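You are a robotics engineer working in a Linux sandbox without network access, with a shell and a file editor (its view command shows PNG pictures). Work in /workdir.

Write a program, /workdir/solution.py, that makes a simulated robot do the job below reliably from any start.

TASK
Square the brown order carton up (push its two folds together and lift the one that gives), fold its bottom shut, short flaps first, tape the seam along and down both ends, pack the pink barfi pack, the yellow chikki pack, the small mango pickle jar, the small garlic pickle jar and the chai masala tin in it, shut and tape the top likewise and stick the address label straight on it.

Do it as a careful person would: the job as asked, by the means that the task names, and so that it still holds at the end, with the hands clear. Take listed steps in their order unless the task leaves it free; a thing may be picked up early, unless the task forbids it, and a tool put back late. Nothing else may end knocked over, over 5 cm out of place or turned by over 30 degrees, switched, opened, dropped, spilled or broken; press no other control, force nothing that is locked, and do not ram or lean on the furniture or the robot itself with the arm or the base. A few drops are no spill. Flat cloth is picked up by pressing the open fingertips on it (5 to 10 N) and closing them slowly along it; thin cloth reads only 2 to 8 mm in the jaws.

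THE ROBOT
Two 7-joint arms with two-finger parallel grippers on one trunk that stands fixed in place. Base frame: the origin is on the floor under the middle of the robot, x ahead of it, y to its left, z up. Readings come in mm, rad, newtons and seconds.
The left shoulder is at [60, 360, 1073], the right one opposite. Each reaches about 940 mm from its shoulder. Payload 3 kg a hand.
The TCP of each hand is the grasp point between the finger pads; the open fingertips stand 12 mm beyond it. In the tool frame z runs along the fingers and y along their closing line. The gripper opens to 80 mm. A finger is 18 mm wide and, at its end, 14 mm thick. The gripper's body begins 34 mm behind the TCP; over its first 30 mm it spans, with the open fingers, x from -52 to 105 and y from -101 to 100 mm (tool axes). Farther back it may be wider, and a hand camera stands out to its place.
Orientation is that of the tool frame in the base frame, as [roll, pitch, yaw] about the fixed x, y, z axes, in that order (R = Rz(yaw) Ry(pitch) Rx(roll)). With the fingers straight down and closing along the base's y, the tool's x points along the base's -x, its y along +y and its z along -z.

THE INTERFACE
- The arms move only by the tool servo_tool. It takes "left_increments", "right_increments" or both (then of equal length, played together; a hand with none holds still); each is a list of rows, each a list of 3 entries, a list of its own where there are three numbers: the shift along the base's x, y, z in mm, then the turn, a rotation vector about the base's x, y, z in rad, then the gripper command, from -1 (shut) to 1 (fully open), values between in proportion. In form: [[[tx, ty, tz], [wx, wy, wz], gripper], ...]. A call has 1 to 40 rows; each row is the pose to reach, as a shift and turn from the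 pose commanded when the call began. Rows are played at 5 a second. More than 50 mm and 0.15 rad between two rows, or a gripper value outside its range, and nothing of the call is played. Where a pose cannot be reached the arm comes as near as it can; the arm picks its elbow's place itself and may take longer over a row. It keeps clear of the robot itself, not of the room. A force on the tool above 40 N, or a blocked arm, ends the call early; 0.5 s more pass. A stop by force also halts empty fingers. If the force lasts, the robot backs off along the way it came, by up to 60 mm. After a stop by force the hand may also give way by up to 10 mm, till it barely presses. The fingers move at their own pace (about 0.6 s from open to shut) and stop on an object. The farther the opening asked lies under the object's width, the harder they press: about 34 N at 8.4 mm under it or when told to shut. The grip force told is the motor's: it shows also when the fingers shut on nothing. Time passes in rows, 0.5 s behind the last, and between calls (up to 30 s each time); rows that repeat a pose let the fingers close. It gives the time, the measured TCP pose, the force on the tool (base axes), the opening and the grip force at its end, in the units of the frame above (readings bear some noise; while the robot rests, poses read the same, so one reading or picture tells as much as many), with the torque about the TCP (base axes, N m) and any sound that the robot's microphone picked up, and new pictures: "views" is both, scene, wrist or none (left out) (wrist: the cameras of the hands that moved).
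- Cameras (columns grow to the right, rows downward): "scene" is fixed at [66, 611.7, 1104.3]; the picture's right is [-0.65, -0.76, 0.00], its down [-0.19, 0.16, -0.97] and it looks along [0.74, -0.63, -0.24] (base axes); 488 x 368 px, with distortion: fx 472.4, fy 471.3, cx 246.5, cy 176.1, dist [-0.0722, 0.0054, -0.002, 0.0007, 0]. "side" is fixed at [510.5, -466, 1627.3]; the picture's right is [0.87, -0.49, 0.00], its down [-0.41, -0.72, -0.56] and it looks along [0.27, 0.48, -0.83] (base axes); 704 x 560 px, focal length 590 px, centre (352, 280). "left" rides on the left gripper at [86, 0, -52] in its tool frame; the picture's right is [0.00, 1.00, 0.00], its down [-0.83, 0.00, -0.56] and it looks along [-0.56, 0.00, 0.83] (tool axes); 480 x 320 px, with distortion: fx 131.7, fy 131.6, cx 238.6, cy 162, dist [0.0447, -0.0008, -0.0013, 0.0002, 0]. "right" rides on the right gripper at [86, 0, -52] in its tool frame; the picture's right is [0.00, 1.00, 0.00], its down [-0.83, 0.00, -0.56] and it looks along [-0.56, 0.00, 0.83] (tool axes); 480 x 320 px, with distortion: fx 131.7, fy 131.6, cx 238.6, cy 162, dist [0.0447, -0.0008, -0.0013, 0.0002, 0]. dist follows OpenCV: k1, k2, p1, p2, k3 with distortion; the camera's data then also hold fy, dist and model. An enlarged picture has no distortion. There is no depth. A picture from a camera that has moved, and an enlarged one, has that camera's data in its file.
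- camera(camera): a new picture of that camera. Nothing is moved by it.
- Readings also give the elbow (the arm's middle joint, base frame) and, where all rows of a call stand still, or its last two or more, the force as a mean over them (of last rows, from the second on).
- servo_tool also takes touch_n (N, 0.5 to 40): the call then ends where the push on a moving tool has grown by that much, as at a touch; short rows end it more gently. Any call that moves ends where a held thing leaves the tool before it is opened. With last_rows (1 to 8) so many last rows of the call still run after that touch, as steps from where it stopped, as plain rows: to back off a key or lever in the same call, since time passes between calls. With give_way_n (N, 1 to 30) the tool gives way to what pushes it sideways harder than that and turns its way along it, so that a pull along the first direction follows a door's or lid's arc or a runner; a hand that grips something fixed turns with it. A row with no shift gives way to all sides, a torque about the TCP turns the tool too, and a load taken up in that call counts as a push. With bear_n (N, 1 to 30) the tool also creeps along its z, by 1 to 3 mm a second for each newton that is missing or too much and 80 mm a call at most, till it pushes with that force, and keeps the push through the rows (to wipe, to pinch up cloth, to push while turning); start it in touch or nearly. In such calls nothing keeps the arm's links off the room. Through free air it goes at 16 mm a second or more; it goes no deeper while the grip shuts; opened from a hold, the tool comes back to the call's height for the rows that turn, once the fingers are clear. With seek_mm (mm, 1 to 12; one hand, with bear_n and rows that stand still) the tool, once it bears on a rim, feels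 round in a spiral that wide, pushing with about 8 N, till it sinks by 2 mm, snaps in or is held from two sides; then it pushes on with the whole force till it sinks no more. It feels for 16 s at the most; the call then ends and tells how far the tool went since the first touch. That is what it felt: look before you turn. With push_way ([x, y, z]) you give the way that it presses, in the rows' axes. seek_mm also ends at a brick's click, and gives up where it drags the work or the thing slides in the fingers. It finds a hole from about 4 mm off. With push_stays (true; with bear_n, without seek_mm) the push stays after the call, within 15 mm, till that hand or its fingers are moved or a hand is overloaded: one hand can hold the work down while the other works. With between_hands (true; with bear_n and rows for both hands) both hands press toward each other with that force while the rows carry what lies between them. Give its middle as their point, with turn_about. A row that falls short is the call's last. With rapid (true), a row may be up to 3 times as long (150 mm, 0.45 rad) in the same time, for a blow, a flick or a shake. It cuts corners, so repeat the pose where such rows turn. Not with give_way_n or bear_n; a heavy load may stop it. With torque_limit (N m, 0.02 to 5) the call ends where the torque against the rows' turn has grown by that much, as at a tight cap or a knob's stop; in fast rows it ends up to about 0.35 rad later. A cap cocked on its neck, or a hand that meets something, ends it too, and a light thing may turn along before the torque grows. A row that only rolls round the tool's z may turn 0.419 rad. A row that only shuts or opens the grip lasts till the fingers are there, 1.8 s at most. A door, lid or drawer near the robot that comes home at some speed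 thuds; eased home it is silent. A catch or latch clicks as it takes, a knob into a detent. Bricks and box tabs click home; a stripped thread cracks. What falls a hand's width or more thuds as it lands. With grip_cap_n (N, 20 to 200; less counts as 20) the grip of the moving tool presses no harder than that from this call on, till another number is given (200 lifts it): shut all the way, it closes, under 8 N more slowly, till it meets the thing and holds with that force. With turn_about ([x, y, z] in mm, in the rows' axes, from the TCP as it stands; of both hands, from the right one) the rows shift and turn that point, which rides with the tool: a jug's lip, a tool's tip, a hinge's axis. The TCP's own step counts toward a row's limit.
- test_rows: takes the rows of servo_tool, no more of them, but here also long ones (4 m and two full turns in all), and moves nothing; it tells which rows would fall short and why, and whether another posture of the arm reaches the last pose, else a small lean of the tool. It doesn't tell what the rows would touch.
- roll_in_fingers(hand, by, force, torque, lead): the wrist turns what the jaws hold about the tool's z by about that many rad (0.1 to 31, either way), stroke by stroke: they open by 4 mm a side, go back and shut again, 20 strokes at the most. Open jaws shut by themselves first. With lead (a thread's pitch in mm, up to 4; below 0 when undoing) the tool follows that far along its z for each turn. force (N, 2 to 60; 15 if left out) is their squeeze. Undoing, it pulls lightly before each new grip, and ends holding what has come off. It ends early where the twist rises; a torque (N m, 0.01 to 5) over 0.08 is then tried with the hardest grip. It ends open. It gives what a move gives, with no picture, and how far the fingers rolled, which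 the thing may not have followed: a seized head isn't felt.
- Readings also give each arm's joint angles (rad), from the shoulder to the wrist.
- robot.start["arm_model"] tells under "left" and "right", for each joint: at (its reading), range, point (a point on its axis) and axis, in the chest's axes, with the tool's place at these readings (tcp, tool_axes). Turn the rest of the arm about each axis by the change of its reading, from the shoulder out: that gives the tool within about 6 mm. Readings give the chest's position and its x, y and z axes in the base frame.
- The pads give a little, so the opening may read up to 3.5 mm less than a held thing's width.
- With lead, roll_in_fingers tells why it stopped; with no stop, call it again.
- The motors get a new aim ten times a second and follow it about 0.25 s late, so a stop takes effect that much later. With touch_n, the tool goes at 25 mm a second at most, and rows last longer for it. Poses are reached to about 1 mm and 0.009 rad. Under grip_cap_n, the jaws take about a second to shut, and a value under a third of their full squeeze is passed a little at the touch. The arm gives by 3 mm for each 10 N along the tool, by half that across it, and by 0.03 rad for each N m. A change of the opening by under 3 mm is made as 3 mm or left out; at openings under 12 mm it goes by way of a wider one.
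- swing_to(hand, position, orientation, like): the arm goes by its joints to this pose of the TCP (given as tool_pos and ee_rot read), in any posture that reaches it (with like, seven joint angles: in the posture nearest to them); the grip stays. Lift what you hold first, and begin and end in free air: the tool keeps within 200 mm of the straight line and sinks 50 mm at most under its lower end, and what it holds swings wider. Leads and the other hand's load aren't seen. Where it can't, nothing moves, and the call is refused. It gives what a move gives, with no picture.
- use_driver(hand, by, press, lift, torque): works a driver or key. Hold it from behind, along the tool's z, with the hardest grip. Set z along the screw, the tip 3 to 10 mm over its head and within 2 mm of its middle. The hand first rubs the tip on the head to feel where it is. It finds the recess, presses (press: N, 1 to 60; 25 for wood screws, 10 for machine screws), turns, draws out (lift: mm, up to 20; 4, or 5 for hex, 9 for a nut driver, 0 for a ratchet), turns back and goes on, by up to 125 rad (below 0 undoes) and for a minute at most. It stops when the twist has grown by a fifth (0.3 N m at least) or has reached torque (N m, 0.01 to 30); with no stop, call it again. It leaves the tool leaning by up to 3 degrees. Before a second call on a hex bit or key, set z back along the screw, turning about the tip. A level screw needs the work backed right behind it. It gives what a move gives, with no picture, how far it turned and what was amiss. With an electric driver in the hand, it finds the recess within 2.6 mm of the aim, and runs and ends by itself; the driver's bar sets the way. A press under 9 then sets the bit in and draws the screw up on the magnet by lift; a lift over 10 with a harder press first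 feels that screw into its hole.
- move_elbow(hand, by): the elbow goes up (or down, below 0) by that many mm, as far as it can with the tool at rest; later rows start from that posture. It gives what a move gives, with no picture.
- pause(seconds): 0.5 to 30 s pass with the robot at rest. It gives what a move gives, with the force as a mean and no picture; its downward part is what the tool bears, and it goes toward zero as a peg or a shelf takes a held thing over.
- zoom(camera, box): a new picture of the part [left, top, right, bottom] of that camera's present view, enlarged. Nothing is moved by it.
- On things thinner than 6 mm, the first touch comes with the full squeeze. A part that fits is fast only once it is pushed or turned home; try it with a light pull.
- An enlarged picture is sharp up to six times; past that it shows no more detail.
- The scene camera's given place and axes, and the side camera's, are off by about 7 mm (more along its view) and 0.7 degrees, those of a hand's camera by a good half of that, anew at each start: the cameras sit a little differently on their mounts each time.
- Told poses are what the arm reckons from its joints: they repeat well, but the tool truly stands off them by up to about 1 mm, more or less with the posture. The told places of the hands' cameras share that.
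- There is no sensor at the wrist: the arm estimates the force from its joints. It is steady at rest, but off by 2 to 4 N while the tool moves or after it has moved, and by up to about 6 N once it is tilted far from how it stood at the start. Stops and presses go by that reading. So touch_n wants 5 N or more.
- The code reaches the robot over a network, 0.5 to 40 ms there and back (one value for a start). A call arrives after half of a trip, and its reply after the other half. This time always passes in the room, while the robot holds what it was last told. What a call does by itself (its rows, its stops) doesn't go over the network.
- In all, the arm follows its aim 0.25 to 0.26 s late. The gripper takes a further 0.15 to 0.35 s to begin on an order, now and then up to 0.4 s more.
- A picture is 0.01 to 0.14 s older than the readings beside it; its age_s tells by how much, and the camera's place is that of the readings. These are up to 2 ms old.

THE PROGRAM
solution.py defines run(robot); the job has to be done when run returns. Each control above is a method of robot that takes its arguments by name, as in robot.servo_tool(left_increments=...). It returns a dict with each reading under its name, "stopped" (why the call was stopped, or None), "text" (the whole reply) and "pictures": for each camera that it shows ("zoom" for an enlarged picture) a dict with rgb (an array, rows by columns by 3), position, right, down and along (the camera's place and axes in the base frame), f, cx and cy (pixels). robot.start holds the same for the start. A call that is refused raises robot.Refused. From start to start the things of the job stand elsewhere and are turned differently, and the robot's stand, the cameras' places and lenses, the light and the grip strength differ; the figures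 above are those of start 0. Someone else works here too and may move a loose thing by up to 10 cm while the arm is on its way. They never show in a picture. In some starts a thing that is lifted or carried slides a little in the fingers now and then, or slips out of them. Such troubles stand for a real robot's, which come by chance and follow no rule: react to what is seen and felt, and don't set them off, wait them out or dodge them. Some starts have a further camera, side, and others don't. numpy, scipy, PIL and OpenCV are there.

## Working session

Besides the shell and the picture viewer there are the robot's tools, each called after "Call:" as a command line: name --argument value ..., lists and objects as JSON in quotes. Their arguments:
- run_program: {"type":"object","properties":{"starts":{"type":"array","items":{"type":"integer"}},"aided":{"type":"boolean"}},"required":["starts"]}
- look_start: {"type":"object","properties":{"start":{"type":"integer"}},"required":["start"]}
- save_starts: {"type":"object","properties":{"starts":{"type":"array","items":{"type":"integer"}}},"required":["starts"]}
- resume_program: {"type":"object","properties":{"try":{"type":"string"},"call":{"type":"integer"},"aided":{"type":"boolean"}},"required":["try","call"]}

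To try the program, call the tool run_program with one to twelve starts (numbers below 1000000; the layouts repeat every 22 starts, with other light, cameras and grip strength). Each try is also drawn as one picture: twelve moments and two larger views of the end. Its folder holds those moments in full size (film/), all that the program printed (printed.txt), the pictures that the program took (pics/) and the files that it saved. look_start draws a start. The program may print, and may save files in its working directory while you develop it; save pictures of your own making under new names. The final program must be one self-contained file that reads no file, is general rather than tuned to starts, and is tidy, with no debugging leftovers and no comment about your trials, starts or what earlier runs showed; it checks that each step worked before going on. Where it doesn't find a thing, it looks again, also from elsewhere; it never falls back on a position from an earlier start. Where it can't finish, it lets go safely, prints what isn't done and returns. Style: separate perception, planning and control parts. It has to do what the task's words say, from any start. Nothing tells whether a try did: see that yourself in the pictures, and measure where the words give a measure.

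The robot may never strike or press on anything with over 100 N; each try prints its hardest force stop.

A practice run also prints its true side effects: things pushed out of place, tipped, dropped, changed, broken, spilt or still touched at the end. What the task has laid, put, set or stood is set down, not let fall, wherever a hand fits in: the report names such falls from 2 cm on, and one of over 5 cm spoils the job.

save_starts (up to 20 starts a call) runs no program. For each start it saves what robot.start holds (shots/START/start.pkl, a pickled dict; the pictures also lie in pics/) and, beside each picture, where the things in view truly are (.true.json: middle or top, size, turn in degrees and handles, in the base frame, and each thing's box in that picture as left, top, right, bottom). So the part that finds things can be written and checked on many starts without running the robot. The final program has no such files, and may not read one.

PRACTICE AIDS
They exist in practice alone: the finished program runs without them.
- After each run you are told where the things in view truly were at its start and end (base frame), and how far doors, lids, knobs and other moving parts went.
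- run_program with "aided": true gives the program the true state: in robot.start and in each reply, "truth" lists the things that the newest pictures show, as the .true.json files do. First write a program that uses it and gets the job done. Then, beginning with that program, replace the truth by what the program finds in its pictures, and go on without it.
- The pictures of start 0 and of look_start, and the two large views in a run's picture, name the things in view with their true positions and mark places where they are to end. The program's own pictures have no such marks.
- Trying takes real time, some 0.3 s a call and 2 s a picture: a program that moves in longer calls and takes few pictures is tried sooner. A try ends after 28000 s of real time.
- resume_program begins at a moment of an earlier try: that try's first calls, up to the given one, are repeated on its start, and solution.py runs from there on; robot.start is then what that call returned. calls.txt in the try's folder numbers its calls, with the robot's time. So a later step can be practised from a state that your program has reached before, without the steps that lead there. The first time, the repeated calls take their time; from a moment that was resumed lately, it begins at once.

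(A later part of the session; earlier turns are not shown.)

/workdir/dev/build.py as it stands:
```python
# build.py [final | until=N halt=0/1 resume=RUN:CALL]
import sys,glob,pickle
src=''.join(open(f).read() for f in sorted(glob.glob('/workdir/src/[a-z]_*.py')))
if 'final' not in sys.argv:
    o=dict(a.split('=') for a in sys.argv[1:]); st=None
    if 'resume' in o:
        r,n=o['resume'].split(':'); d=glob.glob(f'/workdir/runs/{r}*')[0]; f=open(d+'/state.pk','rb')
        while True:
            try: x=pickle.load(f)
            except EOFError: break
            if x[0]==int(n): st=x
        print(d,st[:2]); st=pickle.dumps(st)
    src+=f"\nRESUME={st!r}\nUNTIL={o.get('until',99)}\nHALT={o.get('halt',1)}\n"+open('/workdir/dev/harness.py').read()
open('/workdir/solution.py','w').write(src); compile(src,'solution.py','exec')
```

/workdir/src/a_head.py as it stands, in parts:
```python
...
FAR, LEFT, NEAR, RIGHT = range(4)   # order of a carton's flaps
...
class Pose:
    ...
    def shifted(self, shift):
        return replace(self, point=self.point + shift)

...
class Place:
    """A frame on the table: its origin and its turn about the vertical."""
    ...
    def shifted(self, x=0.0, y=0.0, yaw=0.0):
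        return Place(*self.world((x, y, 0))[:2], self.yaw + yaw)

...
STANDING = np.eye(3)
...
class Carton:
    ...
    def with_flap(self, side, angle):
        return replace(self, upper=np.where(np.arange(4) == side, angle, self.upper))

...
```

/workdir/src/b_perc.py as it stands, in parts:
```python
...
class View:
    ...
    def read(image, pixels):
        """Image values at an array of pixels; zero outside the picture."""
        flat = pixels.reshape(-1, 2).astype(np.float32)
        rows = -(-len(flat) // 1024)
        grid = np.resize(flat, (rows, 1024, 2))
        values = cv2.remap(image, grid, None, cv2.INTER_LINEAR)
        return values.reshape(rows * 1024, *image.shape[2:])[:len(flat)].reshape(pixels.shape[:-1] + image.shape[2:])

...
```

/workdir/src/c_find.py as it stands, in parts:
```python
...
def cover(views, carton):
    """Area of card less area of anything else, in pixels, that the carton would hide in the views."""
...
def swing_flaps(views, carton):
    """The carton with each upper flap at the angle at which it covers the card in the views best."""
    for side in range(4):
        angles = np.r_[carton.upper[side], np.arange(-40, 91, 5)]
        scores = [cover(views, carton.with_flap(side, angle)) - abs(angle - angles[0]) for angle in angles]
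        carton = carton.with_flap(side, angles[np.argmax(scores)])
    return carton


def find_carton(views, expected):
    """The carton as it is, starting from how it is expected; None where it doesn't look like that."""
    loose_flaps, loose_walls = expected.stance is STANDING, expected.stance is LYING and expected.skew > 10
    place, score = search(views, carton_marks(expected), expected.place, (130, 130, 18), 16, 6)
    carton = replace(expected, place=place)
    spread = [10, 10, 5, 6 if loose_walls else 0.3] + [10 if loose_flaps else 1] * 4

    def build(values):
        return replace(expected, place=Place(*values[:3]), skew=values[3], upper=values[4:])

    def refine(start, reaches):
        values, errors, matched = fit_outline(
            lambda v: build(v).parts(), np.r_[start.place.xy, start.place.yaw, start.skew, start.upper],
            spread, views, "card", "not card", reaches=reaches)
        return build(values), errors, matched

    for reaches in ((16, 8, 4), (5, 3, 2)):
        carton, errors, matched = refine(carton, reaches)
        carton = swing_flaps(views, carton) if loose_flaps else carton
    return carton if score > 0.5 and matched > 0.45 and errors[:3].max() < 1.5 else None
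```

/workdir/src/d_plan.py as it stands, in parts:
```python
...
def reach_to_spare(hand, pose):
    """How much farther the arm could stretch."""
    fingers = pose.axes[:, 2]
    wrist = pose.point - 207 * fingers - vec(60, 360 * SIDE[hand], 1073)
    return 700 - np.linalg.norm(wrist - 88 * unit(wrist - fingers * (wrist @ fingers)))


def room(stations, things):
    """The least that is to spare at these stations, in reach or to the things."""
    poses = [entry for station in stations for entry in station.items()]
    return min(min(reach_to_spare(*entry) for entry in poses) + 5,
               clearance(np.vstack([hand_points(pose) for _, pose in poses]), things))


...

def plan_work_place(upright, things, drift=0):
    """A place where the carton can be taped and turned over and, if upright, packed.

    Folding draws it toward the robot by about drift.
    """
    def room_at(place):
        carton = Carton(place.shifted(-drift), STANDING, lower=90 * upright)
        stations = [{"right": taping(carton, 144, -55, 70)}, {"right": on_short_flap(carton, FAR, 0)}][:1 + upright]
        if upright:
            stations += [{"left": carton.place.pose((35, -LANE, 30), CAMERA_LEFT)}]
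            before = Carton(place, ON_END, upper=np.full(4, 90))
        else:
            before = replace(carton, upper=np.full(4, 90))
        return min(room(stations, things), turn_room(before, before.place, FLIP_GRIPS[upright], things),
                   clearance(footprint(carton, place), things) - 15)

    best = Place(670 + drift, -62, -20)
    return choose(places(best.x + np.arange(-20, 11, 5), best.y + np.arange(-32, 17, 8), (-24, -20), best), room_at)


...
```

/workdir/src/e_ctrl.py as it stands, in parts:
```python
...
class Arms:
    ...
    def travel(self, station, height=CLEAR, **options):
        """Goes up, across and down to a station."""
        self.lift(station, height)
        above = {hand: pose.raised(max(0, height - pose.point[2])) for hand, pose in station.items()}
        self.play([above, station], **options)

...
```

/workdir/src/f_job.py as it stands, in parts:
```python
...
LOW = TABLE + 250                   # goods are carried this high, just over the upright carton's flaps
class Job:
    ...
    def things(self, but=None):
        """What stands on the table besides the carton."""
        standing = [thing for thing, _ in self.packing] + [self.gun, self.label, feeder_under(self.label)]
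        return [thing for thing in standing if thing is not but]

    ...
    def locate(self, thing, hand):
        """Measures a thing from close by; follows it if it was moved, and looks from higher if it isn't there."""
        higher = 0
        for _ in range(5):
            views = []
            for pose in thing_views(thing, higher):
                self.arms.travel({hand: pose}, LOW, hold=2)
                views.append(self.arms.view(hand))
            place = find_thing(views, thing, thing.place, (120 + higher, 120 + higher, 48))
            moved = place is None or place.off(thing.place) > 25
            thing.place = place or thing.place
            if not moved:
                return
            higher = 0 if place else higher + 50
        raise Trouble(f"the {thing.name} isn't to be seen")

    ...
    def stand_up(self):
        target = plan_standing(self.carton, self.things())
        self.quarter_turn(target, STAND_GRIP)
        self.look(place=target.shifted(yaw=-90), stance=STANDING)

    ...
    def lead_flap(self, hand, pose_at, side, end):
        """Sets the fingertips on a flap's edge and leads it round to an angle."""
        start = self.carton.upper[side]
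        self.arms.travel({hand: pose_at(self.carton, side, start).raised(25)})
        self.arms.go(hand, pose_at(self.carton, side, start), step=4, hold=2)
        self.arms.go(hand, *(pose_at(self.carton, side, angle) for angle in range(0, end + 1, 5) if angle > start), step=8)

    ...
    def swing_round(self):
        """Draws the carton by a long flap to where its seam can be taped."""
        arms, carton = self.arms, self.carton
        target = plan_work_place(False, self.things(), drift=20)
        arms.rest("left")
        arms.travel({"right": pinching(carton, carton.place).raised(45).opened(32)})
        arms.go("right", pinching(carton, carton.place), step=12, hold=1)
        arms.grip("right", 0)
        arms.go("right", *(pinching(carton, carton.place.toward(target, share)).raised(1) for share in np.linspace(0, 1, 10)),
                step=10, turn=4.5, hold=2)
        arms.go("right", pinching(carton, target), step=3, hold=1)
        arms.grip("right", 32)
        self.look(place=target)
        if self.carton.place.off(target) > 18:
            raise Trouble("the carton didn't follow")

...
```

```bash
cd /workdir/dev; cat v3.py; cat v1.py; python3 - <<'E'
import re
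p='/workdir/src/c_find.py'; s=open(p).read()
s=s.replace('''        scores = [cover(views, carton.with_flap(side, angle)) - abs(angle - angles[0]) for angle in angles]
        carton = carton.with_flap(side, angles[np.argmax(scores)])
''','''        scores = np.array([cover(views, carton.with_flap(side, angle)) for angle in angles])
        if scores.max() > scores[0] + 60 * len(views):
            carton = carton.with_flap(side, angles[np.argmax(scores)])
''')
s=s.replace('''    for reaches in ((16, 8, 4), (5, 3, 2)):
        carton, errors, matched = refine(carton, reaches)
        carton = swing_flaps(views, carton) if loose_flaps else carton
''','''    carton, _, _ = refine(carton, (16, 8, 4))
    carton, errors, matched = refine(swing_flaps(views, carton) if loose_flaps else carton, (6, 3, 2))
''')
open(p,'w').write(s)
E
python3 v3.py 064 2>&1 | cut -c1-220
```

```text
from pv import *
import sys
for d in sorted(sum((glob.glob(f'/workdir/runs/{r}*') for r in sys.argv[1:]),[])):
  for name,views,a,r,T in seen(d,['find_carton']):
    print(views[0].call,fmt(find_carton(views,a[0])),tcarton(T))
from pv import *
import sys
d=glob.glob(f'/workdir/runs/{sys.argv[1]}*')[0]; want=[int(x) for x in sys.argv[2].split(',')]; ims=[]
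for name,views,a,r,T in seen(d,['find_carton']):
    if views[0].call in want:
        print(fmt(r),tcarton(T))
        for v in views: ims.append(draw(v,(r or a[0]).parts(),'card','not card',k=2)[:440,130:830])
sheet(ims,2)
25 (664.5,-64.8,-0.5) skew1.7 [ 0.8 -0.7  0.1 -1.2] C[665.0, 22.0, 742.0]y-90.0t0 in[620.0, 22.0, 828.0]y-90.0 lwa=2 bwa=178 rwa=2
44 (665.0,-83.3,-0.6) skew88.6 [ 1.5  0.7  0.8 -0.7] C[665.0, -82.0, 742.0]y-90.0t0 in[620.0, -81.0, 828.0]y-90.0 bwa=91 rwa=89 lwa=89
54 (688.1,-67.8,-90.3) skew89.3 [ 2.1 -0.9 -0.7  1.2] C[602.0, -65.0, 876.0]y-90.0t90 in[689.0, -64.0, 921.0]y-90.0 rwa=90 lwa=90 bwa=90
64 (687.4,-80.5,-90.9) skew92.4 [71.1 -0.1  1.   0.6] C[601.0, -76.0, 876.0]y-91.0t90 in[687.0, -77.0, 921.0]y-91.0 rbof=70 rwa=88 lwa=88 bwa=92
74 (690.3,-70.8,-89.7) skew92.3 [66.5  0.3 70.5 -0.2] C[603.0, -69.0, 876.0]y-89.0t90 in[690.0, -68.0, 921.0]y-89.0 lbof=70 rbof=70 rwa=89 lwa=89 bwa=91
85 (690.6,-63.8,-20.6) skew91.4 [66.   0.1 66.1 -0.3] C[658.0, -144.0, 876.0]y-20.0t90 in[688.0, -62.0, 921.0]y-20.0 lbof=70 rbof=70 bwa=92 lwa=88 rwa=88
99 (689.9,-62.3,-21.3) skew91.0 [83.2 47.6 81.  -0.2] C[657.0, -142.0, 876.0]y-21.0t90 in[688.0, -61.0, 921.0]y-21.0 bbof=51 lbof=86 rbof=89 bwa=92 lwa=88 rwa=88
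110 (689.1,-61.8,-22.0) skew89.7 [83.5 46.9 83.4 50. ] C[658.0, -142.0, 876.0]y-21.0t90 in[689.0, -61.0, 921.0]y-21.0 bbof=50 fbof=52 lbof=88 rbof=88 bwa=90 lwa=90 rwa=90
117 (689.4,-59.6,-20.6) skew90.1 [90.  89.6 90.  88.8] C[658.0, -143.0, 876.0]y-21.0t90 in[689.0, -62.0, 921.0]y-21.0 lbof=90 lwa=90 bbof=90 fbof=90 bwa=90 rbof=90
25 (646.3,-50.2,-11.6) skew2.3 [-0.4 -0.3  0.   1. ] C[664.0, 33.0, 742.0]y-102.0t0 in[620.0, 42.0, 828.0]y-102.0 bwa=178 lwa=2 rwa=2
44 (648.5,-42.9,-11.4) skew88.6 [ 0.6 -0.4  0.2  1. ] C[649.0, -41.0, 742.0]y-101.0t0 in[605.0, -33.0, 828.0]y-101.0 bwa=92 lwa=88 rwa=88
54 (660.7,-64.7,-90.3) skew89.9 [1.1 0.2 0.8 0.5] C[574.0, -65.0, 876.0]y-90.0t90 in[661.0, -65.0, 921.0]y-90.0 rwa=90 lwa=90 bwa=90
64 (659.4,-77.3,-90.8) skew91.6 [71.2  0.3  0.8  0.4] C[572.0, -74.0, 876.0]y-91.0t90 in[659.0, -75.0, 921.0]y-91.0 rbof=70 rwa=88 lwa=88 bwa=92
74 (660.4,-66.5,-89.8) skew90.9 [71.8  0.3 70.6  0.5] C[574.0, -66.0, 876.0]y-90.0t90 in[661.0, -66.0, 921.0]y-90.0 lbof=70 rbof=69 rwa=89 lwa=89 bwa=91
85 (692.1,-62.7,-20.1) skew91.7 [68.   0.4 72.5  0.1] C[660.0, -144.0, 876.0]y-20.0t90 in[689.0, -62.0, 921.0]y-20.0 lbof=70 rbof=69 bwa=92 lwa=88 rwa=88
99 (691.1,-61.4,-20.6) skew91.8 [84.9 49.5 84.1  0.1] C[658.0, -142.0, 876.0]y-20.0t90 in[689.0, -61.0, 921.0]y-20.0 bbof=51 lbof=86 rbof=89 bwa=92 lwa=88 rwa=88
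110 (691.5,-59.3,-21.0) skew90.6 [83.2 47.6 39.3  6.9] C[660.0, -140.0, 876.0]y-21.0t90 in[690.0, -59.0, 921.0]y-21.0 fbof=7 bbof=49 lbof=86 rbof=88 bwa=91 lwa=89 rwa=89
25 (592.5,-49.6,-11.2) skew2.0 [ 0.6  0.2 -0.   0. ] C[610.0, 34.0, 742.0]y-101.0t0 in[566.0, 42.0, 828.0]y-101.0 bwa=178 lwa=2 rwa=2
44 (589.4,-76.2,-9.7) skew89.2 [ 1.6 -0.  -0.4  0.1] C[590.0, -76.0, 742.0]y-100.0t0 in[546.0, -68.0, 828.0]y-100.0 bwa=91 rwa=89 lwa=89
54 (692.3,-64.0,-90.3) skew89.7 [1.6 0.4 0.3 0.1] C[606.0, -65.0, 876.0]y-90.0t90 in[692.0, -66.0, 921.0]y-90.0 rwa=91 lwa=91 bwa=89
64 (690.2,-76.5,-90.9) skew92.2 [69.4  0.3  0.2  0.2] C[604.0, -72.0, 876.0]y-91.0t90 in[691.0, -74.0, 921.0]y-91.0 rbof=70 rwa=88 lwa=88 bwa=92
74 (692.4,-65.8,-90.2) skew92.0 [73.4  0.4 74.4  0.1] C[606.0, -63.0, 876.0]y-90.0t90 in[693.0, -64.0, 921.0]y-90.0 lbof=70 rbof=70 rwa=88 lwa=88 bwa=92
85 (691.4,-61.7,-20.4) skew91.7 [90.1 -0.2 82.3 -0. ] C[659.0, -143.0, 876.0]y-20.0t90 in[689.0, -61.0, 921.0]y-20.0 lbof=70 rbof=70 bwa=92 lwa=88 rwa=88
99 (690.8,-62.3,-20.4) skew91.4 [90.3 49.9 85.  -0. ] C[659.0, -143.0, 876.0]y-20.0t90 in[689.0, -62.0, 921.0]y-20.0 bbof=51 lbof=86 rbof=89 bwa=92 lwa=88 rwa=88
110 (691.0,-60.7,-20.9) skew90.2 [93.8 47.8 96.2  7.3] C[660.0, -142.0, 876.0]y-20.0t90 in[691.0, -61.0, 921.0]y-20.0 fbof=7 bbof=49 lbof=86 rbof=88 bwa=91 lwa=89 rwa=89
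25 (700.5,-48.0,0.7) skew2.2 [ 0.  -0.4  0.   0. ] C[700.0, 37.0, 742.0]y-89.0t0 in[655.0, 37.0, 828.0]y-89.0 lwa=2 bwa=178 rwa=2
44 (701.6,-79.7,0.6) skew89.3 [ 0.2 -0.6 -0.1  0.4] C[702.0, -78.0, 742.0]y-89.0t0 in[658.0, -79.0, 828.0]y-89.0 bwa=91 rwa=89 lwa=89
54 (690.4,-66.3,-90.3) skew89.8 [ 0.8 -0.1 -0.2  0.5] C[604.0, -66.0, 876.0]y-90.0t90 in[691.0, -66.0, 921.0]y-90.0 rwa=90 lwa=90 bwa=90
64 (691.2,-78.5,-90.8) skew92.2 [69.2 -0.1  0.   0.4] C[605.0, -74.0, 876.0]y-91.0t90 in[692.0, -75.0, 921.0]y-91.0 rbof=69 rwa=88 lwa=88 bwa=92
74 (693.0,-69.0,-90.0) skew91.4 [77.6 -0.  75.3  0.4] C[607.0, -67.0, 876.0]y-90.0t90 in[693.0, -67.0, 921.0]y-90.0 lbof=71 rbof=69 rwa=89 lwa=89 bwa=91
85 (691.9,-62.5,-20.6) skew91.9 [75.9 -0.  79.5  0.2] C[660.0, -143.0, 876.0]y-20.0t90 in[690.0, -61.0, 921.0]y-20.0 lbof=70 rbof=69 bwa=92 lwa=88 rwa=88
99 (691.4,-60.8,-20.9) skew91.7 [85.1 49.7 90.7  0.1] C[659.0, -141.0, 876.0]y-21.0t90 in[690.0, -59.0, 921.0]y-21.0 bbof=51 lbof=86 rbof=89 bwa=92 lwa=88 rwa=88
110 (691.3,-58.7,-21.1) skew90.6 [84.  48.1 90.   6.8] C[660.0, -139.0, 876.0]y-21.0t90 in[691.0, -58.0, 921.0]y-21.0 fbof=6 bbof=50 lbof=86 rbof=88 bwa=91 lwa=89 rwa=89
```

```bash
cd /workdir/dev; cat > ed.py <<'E'
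import glob
def sub(old,new,count=1):
    hits=[f for f in sorted(glob.glob('/workdir/src/[a-z]_*.py')) if old in open(f).read()]
    assert len(hits)==1,(len(hits),old[:70])
    s=open(hits[0]).read(); assert count==0 or s.count(old)==count,(s.count(old),old[:70])
    open(hits[0],'w').write(s.replace(old,new))
def between(a,b,new):
    """replace from the start of a up to (not including) b"""
    hits=[f for f in sorted(glob.glob('/workdir/src/[a-z]_*.py')) if a in open(f).read()]
    assert len(hits)==1,(len(hits),a[:70])
    s=open(hits[0]).read(); assert s.count(a)==1,a; i=s.index(a); j=s.index(b,i+len(a)) if b else len(s)
    open(hits[0],'w').write(s[:i]+new+s[j:])
E
python3 - <<'E'
from ed import *
sub('''        start = self.carton.upper[side]
''','''        start = self.carton.upper[side] if side in (FAR, NEAR) else min(self.carton.upper[side], 0) - 1
''')
sub('''def plan_work_place(upright, things, drift=0):
    """A place where the carton can be taped and turned over and, if upright, packed.

    Folding draws it toward the robot by about drift.
    """
''','''def plan_work_place(upright, things):
    """A place where the carton can be taped and turned over and, if upright, packed."""
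''')
sub('place.shifted(-drift), STANDING','place, STANDING')
sub('Place(670 + drift, -62, -20)','Place(670, -62, -20)')
sub('self.things(), drift=20)','self.things())')
sub('''def room(stations, things):''','''def within_reach(hand, pose):
    """The pose, drawn back toward the robot as far as the arm needs."""
    while reach_to_spare(hand, pose) < 20:
        pose = pose.shifted(-10 * X)
    return pose


def room(stations, things):''')
sub('''                self.arms.travel({hand: pose}, LOW, hold=2)
                views''','''                self.arms.travel({hand: within_reach(hand, pose)}, LOW, hold=2)
                views''')
E
python3 build.py
```

```text
(no output)
```

Call:
run_program --starts '[0,2,5,11]' --aided true

```text
start 0: the program ran to its end; ended at 69 s after 35 calls; force stops 1, the hardest at 40 N; side effects: order carton back is still touched; order carton left is still touched; order carton right is still touched; order carton right bottom is still touched; picture: runs/065_start0/film.png
truly, at the start (base frame, mm): brown order carton middle [666.0, 41.0, 742.0], turned -91.0 degrees; pink barfi pack middle [820.0, 323.0, 758.0], turned 4.0 degrees; brown order carton inside top [622.0, 42.0, 828.0], turned -91.0 degrees; yellow chikki pack middle [874.0, 240.0, 755.0], turned 12.0 degrees; small mango pickle jar middle [638.0, 236.0, 761.0], turned -77.0 degrees; small garlic pickle jar middle [715.0, 328.0, 761.0], turned -95.0 degrees; chai masala tin middle [759.0, 214.0, 761.0], turned -94.0 degrees; address label middle [885.0, -272.0, 815.0], turned -120.0 degrees; brown order carton back bottom flap middle [569.0, -127.0, 752.0], turned to 0.0 degrees (shut 90.0, open 0.0); brown order carton right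 bottom flap middle [572.0, -162.0, 745.0], turned to -0.0 degrees (shut 90.0, open 0.0); brown order carton back wall middle [663.0, -129.0, 752.0], turned to 178.0 degrees (shut 90.0, open 0.0); brown order carton front bottom flap middle [573.0, 43.0, 742.0], turned to 0.0 degrees (shut 90.0, open 0.0); brown order carton right wall middle [662.0, -164.0, 745.0], turned to 2.0 degrees (shut 90.0, open 0.0); brown order carton left bottom flap middle [577.0, 78.0, 749.0], turned to 0.0 degrees (shut 90.0, open 0.0); brown order carton left wall middle [667.0, 76.0, 749.0], turned to 2.0 degrees (shut 90.0, open 0.0); brown order carton back top flap middle [757.0, -131.0, 752.0], turned to 0.0 degrees (shut 90.0, open 0.0)
truly, at the end (base frame, mm): brown order carton middle [663.0, -73.0, 742.0], turned -90.0 degrees; pink barfi pack middle [820.0, 323.0, 758.0], turned 4.0 degrees; brown order carton inside top [618.0, -73.0, 829.0], turned -90.0 degrees; yellow chikki pack middle [874.0, 240.0, 755.0], turned 12.0 degrees; small mango pickle jar middle [638.0, 236.0, 761.0], turned -77.0 degrees; small garlic pickle jar middle [715.0, 328.0, 761.0], turned -95.0 degrees; chai masala tin middle [759.0, 214.0, 761.0], turned -94.0 degrees; address label middle [885.0, -272.0, 815.0], turned -120.0 degrees; brown order carton right wall middle [663.0, -197.0, 829.0], turned to 88.8 degrees (shut 90.0, open 0.0); brown order carton left wall middle [663.0, 47.0, 829.0], turned to 88.8 degrees (shut 90.0, open 0.0); brown order carton right top flap middle [753.0, -197.0, 828.0], turned to 0.1 degrees (shut 90.0, open 0.0); brown order carton right bottom flap middle [573.0, -197.0, 828.0], turned to 0.1 degrees (shut 90.0, open 0.0); brown order carton left top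 flap middle [753.0, 47.0, 829.0], turned to 0.0 degrees (shut 90.0, open 0.0); brown order carton left bottom flap middle [573.0, 47.0, 829.0], turned to 0.0 degrees (shut 90.0, open 0.0); brown order carton back wall middle [663.0, -77.0, 915.0], turned to 91.2 degrees (shut 90.0, open 0.0); brown order carton back top flap middle [757.0, -76.0, 915.0], turned to 0.0 degrees (shut 90.0, open 0.0)
truly, parts that move: brown order carton back bottom flap turns from 90 (shut) to 0 (open) degrees: 0 at the start, 0 to 0 on the way, 0 at the end; brown order carton right bottom flap turns from 90 (shut) to 0 (open) degrees: -0 at the start, -0 to 0.1 on the way, 0.1 at the end; brown order carton back wall turns from 90 (shut) to 0 (open) degrees: 178 at the start, 91.2 to 178 on the way, 91.2 at the end; brown order carton front bottom flap turns from 90 (shut) to 0 (open) degrees: 0 at the start, 0 to 0.1 on the way, 0.1 at the end; brown order carton right wall turns from 90 (shut) to 0 (open) degrees: 2 at the start, 2 to 88.8 on the way, 88.8 at the end; brown order carton left bottom flap turns from 90 (shut) to 0 (open) degrees: 0 at the start, 0 to 0 on the way, 0 at the end; brown order carton left wall turns from 90 (shut) to 0 (open) degrees: 2 at the start, 2 to 88.8 on the way, 88.8 at the end; brown order carton back top flap turns from 90 (shut) to 0 (open) degrees: 0 at the start, 0 to 0 on the way, 0 at the end
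TROUBLE square the carton up 35 stopped in row 7 (right hand): the force on the tool passed its limit at 40 N (the readings are from after the stop); the commanded pose is now the measured one

start 2: the program ran to its end; ended at 367 s after 140 calls; force stops 0; side effects: order carton back bottom is still touched; order carton front bottom is still touched; order tape gun is still touched; picture: runs/065_start2/film.png
truly, at the start (base frame, mm): brown order carton middle [708.0, 62.0, 742.0], turned -93.0 degrees; pink barfi pack middle [826.0, 364.0, 758.0], turned 16.0 degrees; brown order carton inside top [663.0, 65.0, 828.0], turned -93.0 degrees; yellow chikki pack middle [858.0, 217.0, 755.0], turned -12.0 degrees; small mango pickle jar middle [622.0, 236.0, 761.0], turned -106.0 degrees; small garlic pickle jar middle [623.0, 368.0, 761.0], turned -58.0 degrees; chai masala tin middle [757.0, 238.0, 761.0], turned -115.0 degrees; address label middle [748.0, -311.0, 815.0], turned -86.0 degrees; brown order carton right wall middle [697.0, -143.0, 745.0], turned to 2.0 degrees (shut 90.0, open 0.0); brown order carton back wall middle [699.0, -107.0, 752.0], turned to 178.0 degrees (shut 90.0, open 0.0); brown order carton right bottom flap middle [607.0, -138.0, 745.0], turned to -0.0 degrees (shut 90.0, open 0.0); brown order carton back bottom flap middle [605.0, -103.0, 752.0], turned to 0.0 degrees (shut 90.0, open 0.0); label feeder middle [774.0, -309.0, 777.0], turned -86.0 degrees; brown order carton back top flap middle [793.0, -112.0, 752.0], turned to 0.0 degrees (shut 90.0, open 0.0); brown order carton left bottom flap middle [620.0, 102.0, 749.0], turned to 0.0 degrees (shut 90.0, open 0.0); brown order carton front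 bottom flap middle [614.0, 67.0, 742.0], turned to 0.0 degrees (shut 90.0, open 0.0)
truly, at the end (base frame, mm): brown order carton middle [637.0, -146.0, 876.0], turned -20.0 degrees; pink barfi pack middle [826.0, 364.0, 758.0], turned 16.0 degrees; brown order carton inside top [668.0, -64.0, 921.0], turned -20.0 degrees; yellow chikki pack middle [858.0, 217.0, 755.0], turned -12.0 degrees; small mango pickle jar middle [622.0, 236.0, 761.0], turned -106.0 degrees; small garlic pickle jar middle [623.0, 368.0, 761.0], turned -58.0 degrees; chai masala tin middle [757.0, 238.0, 761.0], turned -115.0 degrees; address label middle [748.0, -311.0, 815.0], turned -86.0 degrees; brown order carton left bottom flap middle [594.0, -37.0, 923.0], turned to 90.0 degrees (shut 90.0, open 0.0); red tape gun middle [868.0, -136.0, 995.0], turned 158.0 degrees; brown order carton left wall middle [554.0, -22.0, 876.0], turned to 89.7 degrees (shut 90.0, open 0.0); brown order carton back bottom flap middle [683.0, -23.0, 927.0], turned to 90.3 degrees (shut 90.0, open 0.0); brown order carton front bottom flap middle [652.0, -105.0, 927.0], turned to 90.3 degrees (shut 90.0, open 0.0); brown order carton back wall middle [698.0, 17.0, 876.0], turned to 90.3 degrees (shut 90.0, open 0.0); brown order carton right bottom flap middle [742.0, -92.0, 923.0], turned to 90.0 degrees (shut 90.0, open 0.0); brown order carton left top flap middle [554.0, -22.0, 786.0], turned to -0.0 degrees (shut 90.0, open 0.0)
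truly, parts that move: brown order carton right wall turns from 90 (shut) to 0 (open) degrees: 2 at the start, 2 to 132.7 on the way, 89.5 at the end; brown order carton back wall turns from 90 (shut) to 0 (open) degrees: 178 at the start, 47.3 to 178 on the way, 90.3 at the end; brown order carton right bottom flap turns from 90 (shut) to 0 (open) degrees: -0 at the start, -0 to 115.3 on the way, 90 at the end; brown order carton back bottom flap turns from 90 (shut) to 0 (open) degrees: 0 at the start, 0 to 90.3 on the way, 90.3 at the end; brown order carton back top flap turns from 90 (shut) to 0 (open) degrees: 0 at the start, -0.1 to 7.4 on the way, 1.1 at the end; brown order carton left bottom flap turns from 90 (shut) to 0 (open) degrees: 0 at the start, 0 to 116.8 on the way, 90 at the end; brown order carton front bottom flap turns from 90 (shut) to 0 (open) degrees: 0 at the start, -0.1 to 90.3 on the way, 90.3 at the end; brown order carton left wall turns from 90 (shut) to 0 (open) degrees: 2 at the start, 2 to 132.7 on the way, 89.7 at the end
TROUBLE tape the bottom 140 the tape gun met nothing

start 5: the program ran to its end; ended at 362 s after 140 calls; force stops 0; side effects: order carton back bottom is still touched; order carton front bottom is still touched; order tape gun is still touched; picture: runs/065_start5/film.png
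truly, at the start (base frame, mm): brown order carton middle [722.0, 62.0, 742.0], turned -87.0 degrees; pink barfi pack middle [788.0, 357.0, 758.0], turned 7.0 degrees; brown order carton inside top [678.0, 60.0, 828.0], turned -87.0 degrees; yellow chikki pack middle [899.0, 223.0, 755.0], turned -20.0 degrees; small mango pickle jar middle [659.0, 239.0, 761.0], turned -73.0 degrees; small garlic pickle jar middle [633.0, 341.0, 761.0], turned -88.0 degrees; chai masala tin middle [750.0, 252.0, 761.0], turned -93.0 degrees; address label middle [911.0, -274.0, 815.0], turned -82.0 degrees; brown order carton back bottom flap middle [637.0, -113.0, 752.0], turned to 0.0 degrees (shut 90.0, open 0.0); brown order carton right bottom flap middle [642.0, -147.0, 745.0], turned to -0.0 degrees (shut 90.0, open 0.0); brown order carton back wall middle [730.0, -108.0, 752.0], turned to 178.0 degrees (shut 90.0, open 0.0); brown order carton right wall middle [732.0, -143.0, 745.0], turned to 2.0 degrees (shut 90.0, open 0.0); brown order carton front bottom flap middle [628.0, 57.0, 742.0], turned to 0.0 degrees (shut 90.0, open 0.0); brown order carton left bottom flap middle [630.0, 92.0, 749.0], turned to 0.0 degrees (shut 90.0, open 0.0); brown order carton back top flap middle [824.0, -103.0, 752.0], turned to 0.0 degrees (shut 90.0, open 0.0); brown order carton right top flap middle [822.0, -139.0, 745.0], turned to -0.0 degrees (shut 90.0, open 0.0)
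truly, at the end (base frame, mm): brown order carton middle [640.0, -140.0, 876.0], turned -21.0 degrees; pink barfi pack middle [788.0, 357.0, 758.0], turned 7.0 degrees; brown order carton inside top [670.0, -59.0, 921.0], turned -21.0 degrees; yellow chikki pack middle [899.0, 223.0, 755.0], turned -20.0 degrees; small mango pickle jar middle [659.0, 239.0, 761.0], turned -73.0 degrees; small garlic pickle jar middle [633.0, 341.0, 761.0], turned -88.0 degrees; chai masala tin middle [750.0, 252.0, 761.0], turned -93.0 degrees; address label middle [911.0, -274.0, 815.0], turned -82.0 degrees; brown order carton left bottom flap middle [597.0, -31.0, 923.0], turned to 90.0 degrees (shut 90.0, open 0.0); red tape gun middle [875.0, -120.0, 997.0], turned 103.0 degrees; brown order carton left wall middle [556.0, -16.0, 876.0], turned to 89.7 degrees (shut 90.0, open 0.0); brown order carton front bottom flap middle [655.0, -99.0, 927.0], turned to 90.3 degrees (shut 90.0, open 0.0); brown order carton back bottom flap middle [686.0, -18.0, 927.0], turned to 90.3 degrees (shut 90.0, open 0.0); brown order carton back wall middle [701.0, 23.0, 876.0], turned to 90.3 degrees (shut 90.0, open 0.0); brown order carton left top flap middle [556.0, -16.0, 786.0], turned to -0.0 degrees (shut 90.0, open 0.0); brown order carton right bottom flap middle [744.0, -86.0, 923.0], turned to 90.0 degrees (shut 90.0, open 0.0)
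truly, parts that move: brown order carton back bottom flap turns from 90 (shut) to 0 (open) degrees: 0 at the start, -0.4 to 90.3 on the way, 90.3 at the end; brown order carton right bottom flap turns from 90 (shut) to 0 (open) degrees: -0 at the start, -0 to 115.9 on the way, 90 at the end; brown order carton back wall turns from 90 (shut) to 0 (open) degrees: 178 at the start, 47 to 178 on the way, 90.3 at the end; brown order carton right wall turns from 90 (shut) to 0 (open) degrees: 2 at the start, 2 to 133 on the way, 89.5 at the end; brown order carton front bottom flap turns from 90 (shut) to 0 (open) degrees: 0 at the start, -0.3 to 90.3 on the way, 90.3 at the end; brown order carton left bottom flap turns from 90 (shut) to 0 (open) degrees: 0 at the start, 0 to 115.5 on the way, 90 at the end; brown order carton back top flap turns from 90 (shut) to 0 (open) degrees: 0 at the start, -0.9 to 4 on the way, 0.7 at the end; brown order carton right top flap turns from 90 (shut) to 0 (open) degrees: -0 at the start, -0 to 0.1 on the way, 0.1 at the end
TROUBLE tape the bottom 140 the tape gun met nothing

start 11: the program ran to its end; ended at 538 s after 203 calls; force stops 0; side effects: order carton front top is still touched; picture: runs/065_start11/film.png
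truly, at the start (base frame, mm): brown order carton middle [696.0, 47.0, 742.0], turned -92.0 degrees; pink barfi pack middle [760.0, 356.0, 758.0], turned 24.0 degrees; brown order carton inside top [651.0, 49.0, 828.0], turned -92.0 degrees; yellow chikki pack middle [857.0, 216.0, 755.0], turned 0.0 degrees; small mango pickle jar middle [651.0, 247.0, 761.0], turned -72.0 degrees; small garlic pickle jar middle [603.0, 350.0, 761.0], turned -116.0 degrees; chai masala tin middle [763.0, 227.0, 761.0], turned -79.0 degrees; address label middle [799.0, -324.0, 815.0], turned -89.0 degrees; brown order carton back wall middle [689.0, -122.0, 752.0], turned to 178.0 degrees (shut 90.0, open 0.0); brown order carton back bottom flap middle [595.0, -118.0, 752.0], turned to 0.0 degrees (shut 90.0, open 0.0); brown order carton right bottom flap middle [597.0, -154.0, 745.0], turned to -0.0 degrees (shut 90.0, open 0.0); brown order carton back top flap middle [782.0, -126.0, 752.0], turned to 0.0 degrees (shut 90.0, open 0.0); brown order carton left bottom flap middle [607.0, 86.0, 749.0], turned to 0.0 degrees (shut 90.0, open 0.0); brown order carton front bottom flap middle [602.0, 51.0, 742.0], turned to 0.0 degrees (shut 90.0, open 0.0); brown order carton left wall middle [697.0, 82.0, 749.0], turned to 2.0 degrees (shut 90.0, open 0.0); label feeder middle [825.0, -323.0, 777.0], turned -89.0 degrees
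truly, at the end (base frame, mm): brown order carton middle [631.0, -142.0, 792.0], turned 156.0 degrees; pink barfi pack middle [760.0, 356.0, 758.0], turned 24.0 degrees; brown order carton inside top [666.0, -63.0, 748.0], turned 156.0 degrees; yellow chikki pack middle [857.0, 216.0, 755.0], turned 0.0 degrees; small mango pickle jar middle [651.0, 247.0, 761.0], turned -72.0 degrees; small garlic pickle jar middle [603.0, 350.0, 761.0], turned -116.0 degrees; chai masala tin middle [641.0, -81.0, 767.0], turned -13.0 degrees; address label middle [799.0, -324.0, 815.0], turned -89.0 degrees; brown order carton front bottom flap middle [649.0, -102.0, 742.0], turned to 90.1 degrees (shut 90.0, open 0.0); brown order carton left bottom flap middle [738.0, -95.0, 746.0], turned to 89.8 degrees (shut 90.0, open 0.0); brown order carton left wall middle [777.0, -112.0, 793.0], turned to 89.7 degrees (shut 90.0, open 0.0); brown order carton front top flap middle [631.0, -142.0, 886.0], turned to -1.0 degrees (shut 90.0, open 0.0); brown order carton back bottom flap middle [684.0, -22.0, 742.0], turned to 90.1 degrees (shut 90.0, open 0.0); brown order carton left top flap middle [777.0, -112.0, 882.0], turned to 0.0 degrees (shut 90.0, open 0.0); brown order carton back wall middle [701.0, 17.0, 792.0], turned to 90.3 degrees (shut 90.0, open 0.0); brown order carton back top flap middle [701.0, 16.0, 886.0], turned to 1.1 degrees (shut 90.0, open 0.0)
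truly, parts that move: brown order carton back wall turns from 90 (shut) to 0 (open) degrees: 178 at the start, 47.3 to 178 on the way, 90.3 at the end; brown order carton back bottom flap turns from 90 (shut) to 0 (open) degrees: 0 at the start, -0.1 to 90.3 on the way, 90.1 at the end; brown order carton right bottom flap turns from 90 (shut) to 0 (open) degrees: -0 at the start, -0 to 116.5 on the way, 89.8 at the end; brown order carton back top flap turns from 90 (shut) to 0 (open) degrees: 0 at the start, -0.6 to 6.1 on the way, 1.1 at the end; brown order carton left bottom flap turns from 90 (shut) to 0 (open) degrees: 0 at the start, 0 to 116.2 on the way, 89.8 at the end; brown order carton front bottom flap turns from 90 (shut) to 0 (open) degrees: 0 at the start, -0.2 to 90.3 on the way, 90.1 at the end; brown order carton left wall turns from 90 (shut) to 0 (open) degrees: 2 at the start, 2 to 132.7 on the way, 89.7 at the end; brown order carton front top flap turns from 90 (shut) to 0 (open) degrees: 0 at the start, -1 to 4.5 on the way, -1 at the end
TROUBLE pack the goods 203 stopped in row 9 (left hand): the arm was blocked (forearm on something outside); the commanded pose is now the measured one
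```

```bash
cd /workdir; awk '/== 1/,0' runs/065_start0/log.txt | cut -c1-250; echo; awk '/== 1/,/== 2/' runs/064_start0/log.txt | cut -c1-250 | tail -22 | head -14
```

```text
== 1 square the carton up #15 t19
  plan_squaring -> [(664.0,-68.0,0.0) 96] 0.7s
#16 t25 travel>lift l[ 600.5    0.1 1059.9] F[-0.6  0.7 -1.3] w80.0 
#17 t28 rest>travel l[ 520.   299.7 1079.8] F[-0.6 -0.9 -2.2] w80.0 
#18 t29 travel>lift r[ 789.7 -330.  1059.4] F[-0.1 -0.2 -2.8] w80.0 
#19 t33 drag>travel r[665.3 -45.4 788.8] F[ 1.1 -0.1 -3.3] w80.0 
#20 t34 square_up>drag r[665.6 -45.6 765.5] F[-2.7 -1.4  7.2] w80.0 
#21 t36 drag>bear r[666.6 -45.2 765.2] F[-6.5 -2.8 20. ] w80.0 
#22 t38 drag>bear r[665.8 -62.2 765. ] F[-1.   6.6 20.9] w79.6 
#23 t40 travel>lift l[ 520.2  299.5 1079.8] F[-0.8  0.6 -2.5] w80.0 r[ 662.4  -69.  1046.8] F[-0.3 -1.4 -3. ] w80.0 
#24 t44 look>travel l[ 632.    59.6 1048. ] F[-0.8  0.6 -4.1] w80.0 r[ 684.7 -196.2 1047.3] F[ 0.9 -1.1 -3.5] w80.0 
  find_carton  -> (663.4,-66.1,0.1) skew1.4 [ 0.9 -0.6  0.  -1.7] | C[663.0, 20.0, 742.0]y-90.0t0 in[618.0, 20.0, 828.0]y-90.0 bwa=178 lwa=2 rwa=2 | pics [25, 26] 0.4s
  plan_squaring -> [(663.4,-66.1,0.1) 96] 0.1s
#27 t45 travel>lift l[ 632.4   59.8 1059.1] F[-0.2  0.6 -4.4] w80.0 r[ 684.7 -196.5 1059.4] F[ 1.6 -0.9 -4.1] w80.0 
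#28 t48 square_up>travel l[663.6 156.3 814.4] F[-0.6 -0.5  0.2] w48.1 r[ 663.8 -289.7  814.4] F[-0.6  0.  -1. ] w48.1 
#29 t49 g>square_up l[663.2 148.5 754.1] F[-0.1  0.1 -1.2] w48.1 r[ 664.  -281.8  753.2] F[ 0.6 -2.3 -3.9] w48.1 
#30 t52 g>square_up l[665.1 146.1 754. ] F[-1.8 26.3  1.9] w48.1 r[ 664.4 -279.6  753.5] F[  0.6 -28.3  -2.2] w48.1 
#31 t57 g>square_up l[663.8 149.3 753.5] F[-1.   2.7 -1.2] w48.1 r[ 664.2 -238.6  867.6] F[ 0.4 -7.  -3.4] w48.1 
#32 t63 g>square_up l[664.1  71.2 759. ] F[-2.   3.8 -1.5] w48.1 r[ 664.1 -242.8  915.1] F[-1.  -6.4  0.6] w48.1 
#33 t65 g>square_up l[663.9  86.2 761.8] F[-0.5  2.9 -2.8] w48.1 r[ 663.7 -210.1  910.3] F[-1.2 -6.3 -1.6] w48.1 
#34 t67 g>square_up r[ 664.  -210.8  878.3] F[-1.  -7.4 -1.9] w48.1 
#35 t69 g>square_up r[ 664.4 -210.1  867.5] F[-0.8 -4.4 -0.3] w48.1 stopped in row 7 (right hand): the force on the tool passed its limit at 40 N (the readings are from after the stop); the commanded pose is now the measured one
!! stopped in row 7 (right hand): the force on the tool passed its limit at 40 N (the readings are from after the stop); the commanded pose is now the measured one
== end #35 t69

#24 t44 look>travel l[ 631.8   60.2 1047.6] F[-0.3  1.4 -3.2] w80.0 r[ 684.7 -196.8 1048. ] F[ 0.3  0.4 -2.6] w80.0 
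  find_carton  -> (664.5,-64.8,-0.5) skew1.7 [ 0.8 -0.7  0.1 -1.2] | C[665.0, 22.0, 742.0]y-90.0t0 in[620.0, 22.0, 828.0]y-90.0 lwa=2 bwa=178 rwa=2 | pics [25, 26] 0.4s
  plan_squaring -> [(664.5,-64.8,-0.5) 96] 0.1s
#27 t45 travel>lift l[ 632.1   60.1 1059.8] F[ 0.2  0.7 -3. ] w80.0 r[ 684.8 -196.9 1060.2] F[-0.2 -0.8 -2.2] w80.0 
#28 t48 square_up>travel l[666.5 157.5 814.4] F[-2.  -0.6 -0.4] w48.1 r[ 663.1 -288.6  814.3] F[-2.  -0.9  0. ] w48.1 
#29 t49 g>square_up l[666.5 149.5 754.2] F[ 0.2  0.  -1.7] w48.1 r[ 662.9 -280.8  754.1] F[ 0.6 -2.3 -2.8] w48.1 
#30 t51 g>square_up l[668.8 147.4 754.7] F[-1.2 25.2  3.9] w48.1 r[ 663.5 -278.2  754.4] F[ -0.2 -29.2  -1.1] w48.1 
#31 t56 g>square_up l[666.7 151.1 754.2] F[-1.   3.7 -0.6] w48.1 r[ 664.  -237.7  868.1] F[-0.6 -6.6 -3.4] w48.1 
#32 t63 g>square_up l[665.9  72.3 758.9] F[-1.   2.9 -1.5] w48.1 r[ 663.2 -242.4  915.2] F[ 0.  -4.8 -2.1] w48.1 
#33 t65 g>square_up l[665.7  87.6 762.2] F[-0.8  3.3 -1.1] w48.1 r[ 663.4 -208.9  909.9] F[-0.9 -5.7 -3.1] w48.1 
#34 t66 g>square_up r[ 663.5 -208.8  879.6] F[-1.3 -6.7 -2.2] w48.1 
#35 t68 g>square_up r[ 664.  -208.1  866.9] F[-0.6 -6.8  3.8] w48.1 
#36 t72 g>square_up l[665.2 -25.5 944.6] F[ 0.3 -0.3 -1. ] w48.1 
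#37 t74 g>square_up l[665.  -26.1 929.8] F[-2.3  0.   7.2] w47.8 
```

```bash
cd /workdir; awk '/== 6/,0' runs/065_start2/log.txt | cut -c1-200; echo; awk '/== 6/,0' runs/065_start5/log.txt | cut -c1-200 | grep -A30 'find_thing'
```

```text
== 6 tape the bottom #111 t313
#112 t315 rest>travel r[ 519.9 -380.2 1079.6] F[ 0.  -0.7  1.7] w80.0 
#113 t318 tape>travel l[ 591.6  -35.4 1021.9] F[-2.8 -0.2 -0.3] w79.5 
#114 t320 tape>hold_down l[592.3 -35.8 948.8] F[-0.8 -0.6  8. ] w78.8 
#115 t322 hold_down>bear l[592.1 -36.1 940.8] F[-7.6  2.  24.9] w77.8 
#116 t326 look>travel r[ 687.2 -191.5 1111.3] F[ 1.2 -1.2  0.9] w80.0 
  find_carton  -> (666.8,-61.7,-20.2) skew90.0 [ 90.  113.2 102.7  93.2] | C[637.0, -146.0, 876.0]y-20.0t90 in[667.0, -64.0, 921.0]y-20.0 lbof=90 lwa=90 bbof=90 fbof=90 bwa=90 rbof=90 | pics [117] 0.3
#118 t330 locate>travel r[ 741.3 -467.5  982.2] F[ 1.6 -0.8  0. ] w80.0 
#120 t330 travel>lift r[ 740.9 -468.1  990.2] F[ 1.3 -1.  -1. ] w80.0 
#121 t333 locate>travel r[ 766.4 -467.7  972.1] F[ 0.6 -0.1  0.7] w80.0 
  find_thing tape gun -> (718.4,-478.2,-2.8) |  | pics [119, 122] 0.1s
#123 t334 travel>lift r[ 766.5 -467.5  990.6] F[ 0.5 -0.2  0.4] w80.0 
#124 t338 take_gun>travel r[ 718.9 -478.7  837.7] F[1.5 0.3 1.2] w52.0 
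#125 t339 tape>take_gun r[ 719.6 -478.2  767.4] F[ 0.8 -0.5  1.1] w52.0 
#126 t342 take_gun>grip r[ 718.8 -478.7  767.2] F[-0.1 -0.2  1.2] w22.1 M[0.08, -0.06, 0.04] 
#127 t346 tape>take_gun r[ 718.7 -479.1 1016.4] F[-0.2 -0.9 -3.3] w22.1 M[-0.01, 0.27, -0.07] 
#128 t350 tape>tape_far_end r[ 804.  -269.8 1176. ] F[ 4.5 -0.3 -4.8] w21.9 M[-0.12, 0.38, 0.39] 
#129 t354 tape>tape_far_end r[ 894.8 -143.7 1044.6] F[ 3.8 -1.  -5.8] w21.9 M[-0.08, 0.23, 0.28] 
#130 t355 tape_far_end>feel r[ 887.4 -140.4 1045.2] F[ 3.9 -0.6 -5.8] w21.9 M[0.01, 0.25, 0.3] 
#131 t356 tape_far_end>feel r[ 884.7 -139.8 1044.6] F[ 5.7 -1.7 -5.5] w22.1 M[-0.07, 0.0, 0.34] 
#132 t358 tape_far_end>feel r[ 882.9 -139.3 1045. ] F[ 7.6 -2.2 -5.4] w22.1 M[-0.09, -0.26, 0.3] 
#133 t359 tape_far_end>feel r[ 880.2 -138.3 1045.5] F[ 7.7 -2.4 -5.5] w22.2 M[-0.16, -0.33, 0.23] heard: rip
#134 t360 tape_far_end>feel r[ 877.4 -137.2 1044.9] F[ 7.4 -2.  -6.6] w22.5 M[-0.08, -0.49, 0.23] 
#135 t361 tape_far_end>feel r[ 874.  -136.5 1045.1] F[ 8.7 -1.  -6.2] w22.8 M[-0.06, -0.49, 0.25] 
#136 t362 tape_far_end>feel r[ 871.7 -135.5 1045.4] F[ 8.9 -1.4 -6.8] w23.1 M[-0.02, -0.6, 0.27] 
#137 t363 tape_far_end>feel r[ 869.5 -134.6 1045.8] F[ 8.9 -1.9 -6.4] w23.4 M[-0.07, -0.57, 0.33] 
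#138 t364 tape_far_end>feel r[ 866.2 -134.1 1045.3] F[ 9.1 -1.9 -5.6] w23.7 M[-0.13, -0.48, 0.33] 
#139 t365 tape_far_end>feel r[ 863.7 -132.8 1045.5] F[ 9.2 -1.5 -5.4] w24.0 M[-0.18, -0.5, 0.25] 
#140 t367 tape_far_end>feel r[ 861.  -131.9 1045.5] F[ 9.3 -2.  -6.2] w24.3 M[-0.14, -0.53, 0.3] 
!! the tape gun met nothing
== end #140 t367

  find_thing tape gun -> (681.5,-496.1,9.8) |  | pics [119, 122] 0.1s
#123 t331 travel>lift r[ 731.8 -462.8  989.5] F[-0.3 -2.  -0.4] w79.9 
#124 t334 take_gun>travel r[ 682.  -496.2  836.7] F[ 0.  -1.3  0.9] w52.1 
#125 t335 tape>take_gun r[ 681.8 -495.8  767.3] F[ 0.4 -0.5  0.4] w52.1 
#126 t338 take_gun>grip r[ 682.4 -496.   766.7] F[-0.4 -1.  -0.1] w21.8 M[0.16, 0.01, 0.18] 
#127 t341 tape>take_gun r[ 681.6 -495.9 1016.9] F[ 0.1  0.4 -4.2] w22.1 M[-0.13, 0.34, -0.02] 
#128 t345 tape>tape_far_end r[ 804.7 -265.3 1175.5] F[-2.  -0.8 -2.4] w21.8 M[-0.13, 0.23, -0.38] 
#129 t349 tape>tape_far_end r[ 897.4 -139.2 1044.1] F[-0.9 -1.4 -2.2] w21.8 M[-0.19, 0.12, 0.01] 
#130 t350 tape_far_end>feel r[ 890.2 -136.5 1044.6] F[-1.6 -2.2 -2.3] w21.8 M[0.03, 0.21, -0.1] 
#131 t352 tape_far_end>feel r[ 887.2 -135.5 1045. ] F[-1.9 -2.3 -2.5] w21.8 M[-0.09, 0.11, 0.01] 
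#132 t353 tape_far_end>feel r[ 884.5 -135.3 1045. ] F[ 0.8 -2.9 -2.2] w22.1 M[-0.3, -0.14, -0.11] 
#133 t354 tape_far_end>feel r[ 882.8 -135.  1044.7] F[ 2.1 -2.8 -2.3] w22.1 M[-0.19, -0.18, -0.1] 
#134 t355 tape_far_end>feel r[ 880.1 -134.4 1045. ] F[ 2.3 -2.8 -2.1] w22.4 M[-0.3, -0.19, -0.15] 
#135 t356 tape_far_end>feel r[ 876.9 -132.9 1044.2] F[ 2.  -2.8 -2.7] w22.4 M[-0.31, -0.39, -0.19] 
#136 t357 tape_far_end>feel r[ 873.9 -132.4 1044.8] F[ 2.4 -3.1 -2.7] w22.8 M[-0.13, -0.39, -0.25] 
#137 t358 tape_far_end>feel r[ 871.8 -131.  1045. ] F[ 2.6 -2.9 -3.1] w23.1 M[-0.06, -0.32, -0.07] 
#138 t359 tape_far_end>feel r[ 869.  -129.8 1044.8] F[ 3.2 -3.2 -3. ] w23.8 M[-0.23, -0.34, -0.09] 
#139 t360 tape_far_end>feel r[ 866.1 -129.3 1044.8] F[ 2.9 -2.7 -2.8] w23.8 M[-0.11, -0.41, -0.12] 
#140 t362 tape_far_end>feel r[ 863.4 -128.2 1045.5] F[ 3.3 -3.1 -2.6] w24.1 M[-0.23, -0.48, -0.11] 
!! the tape gun met nothing
== end #140 t362
```

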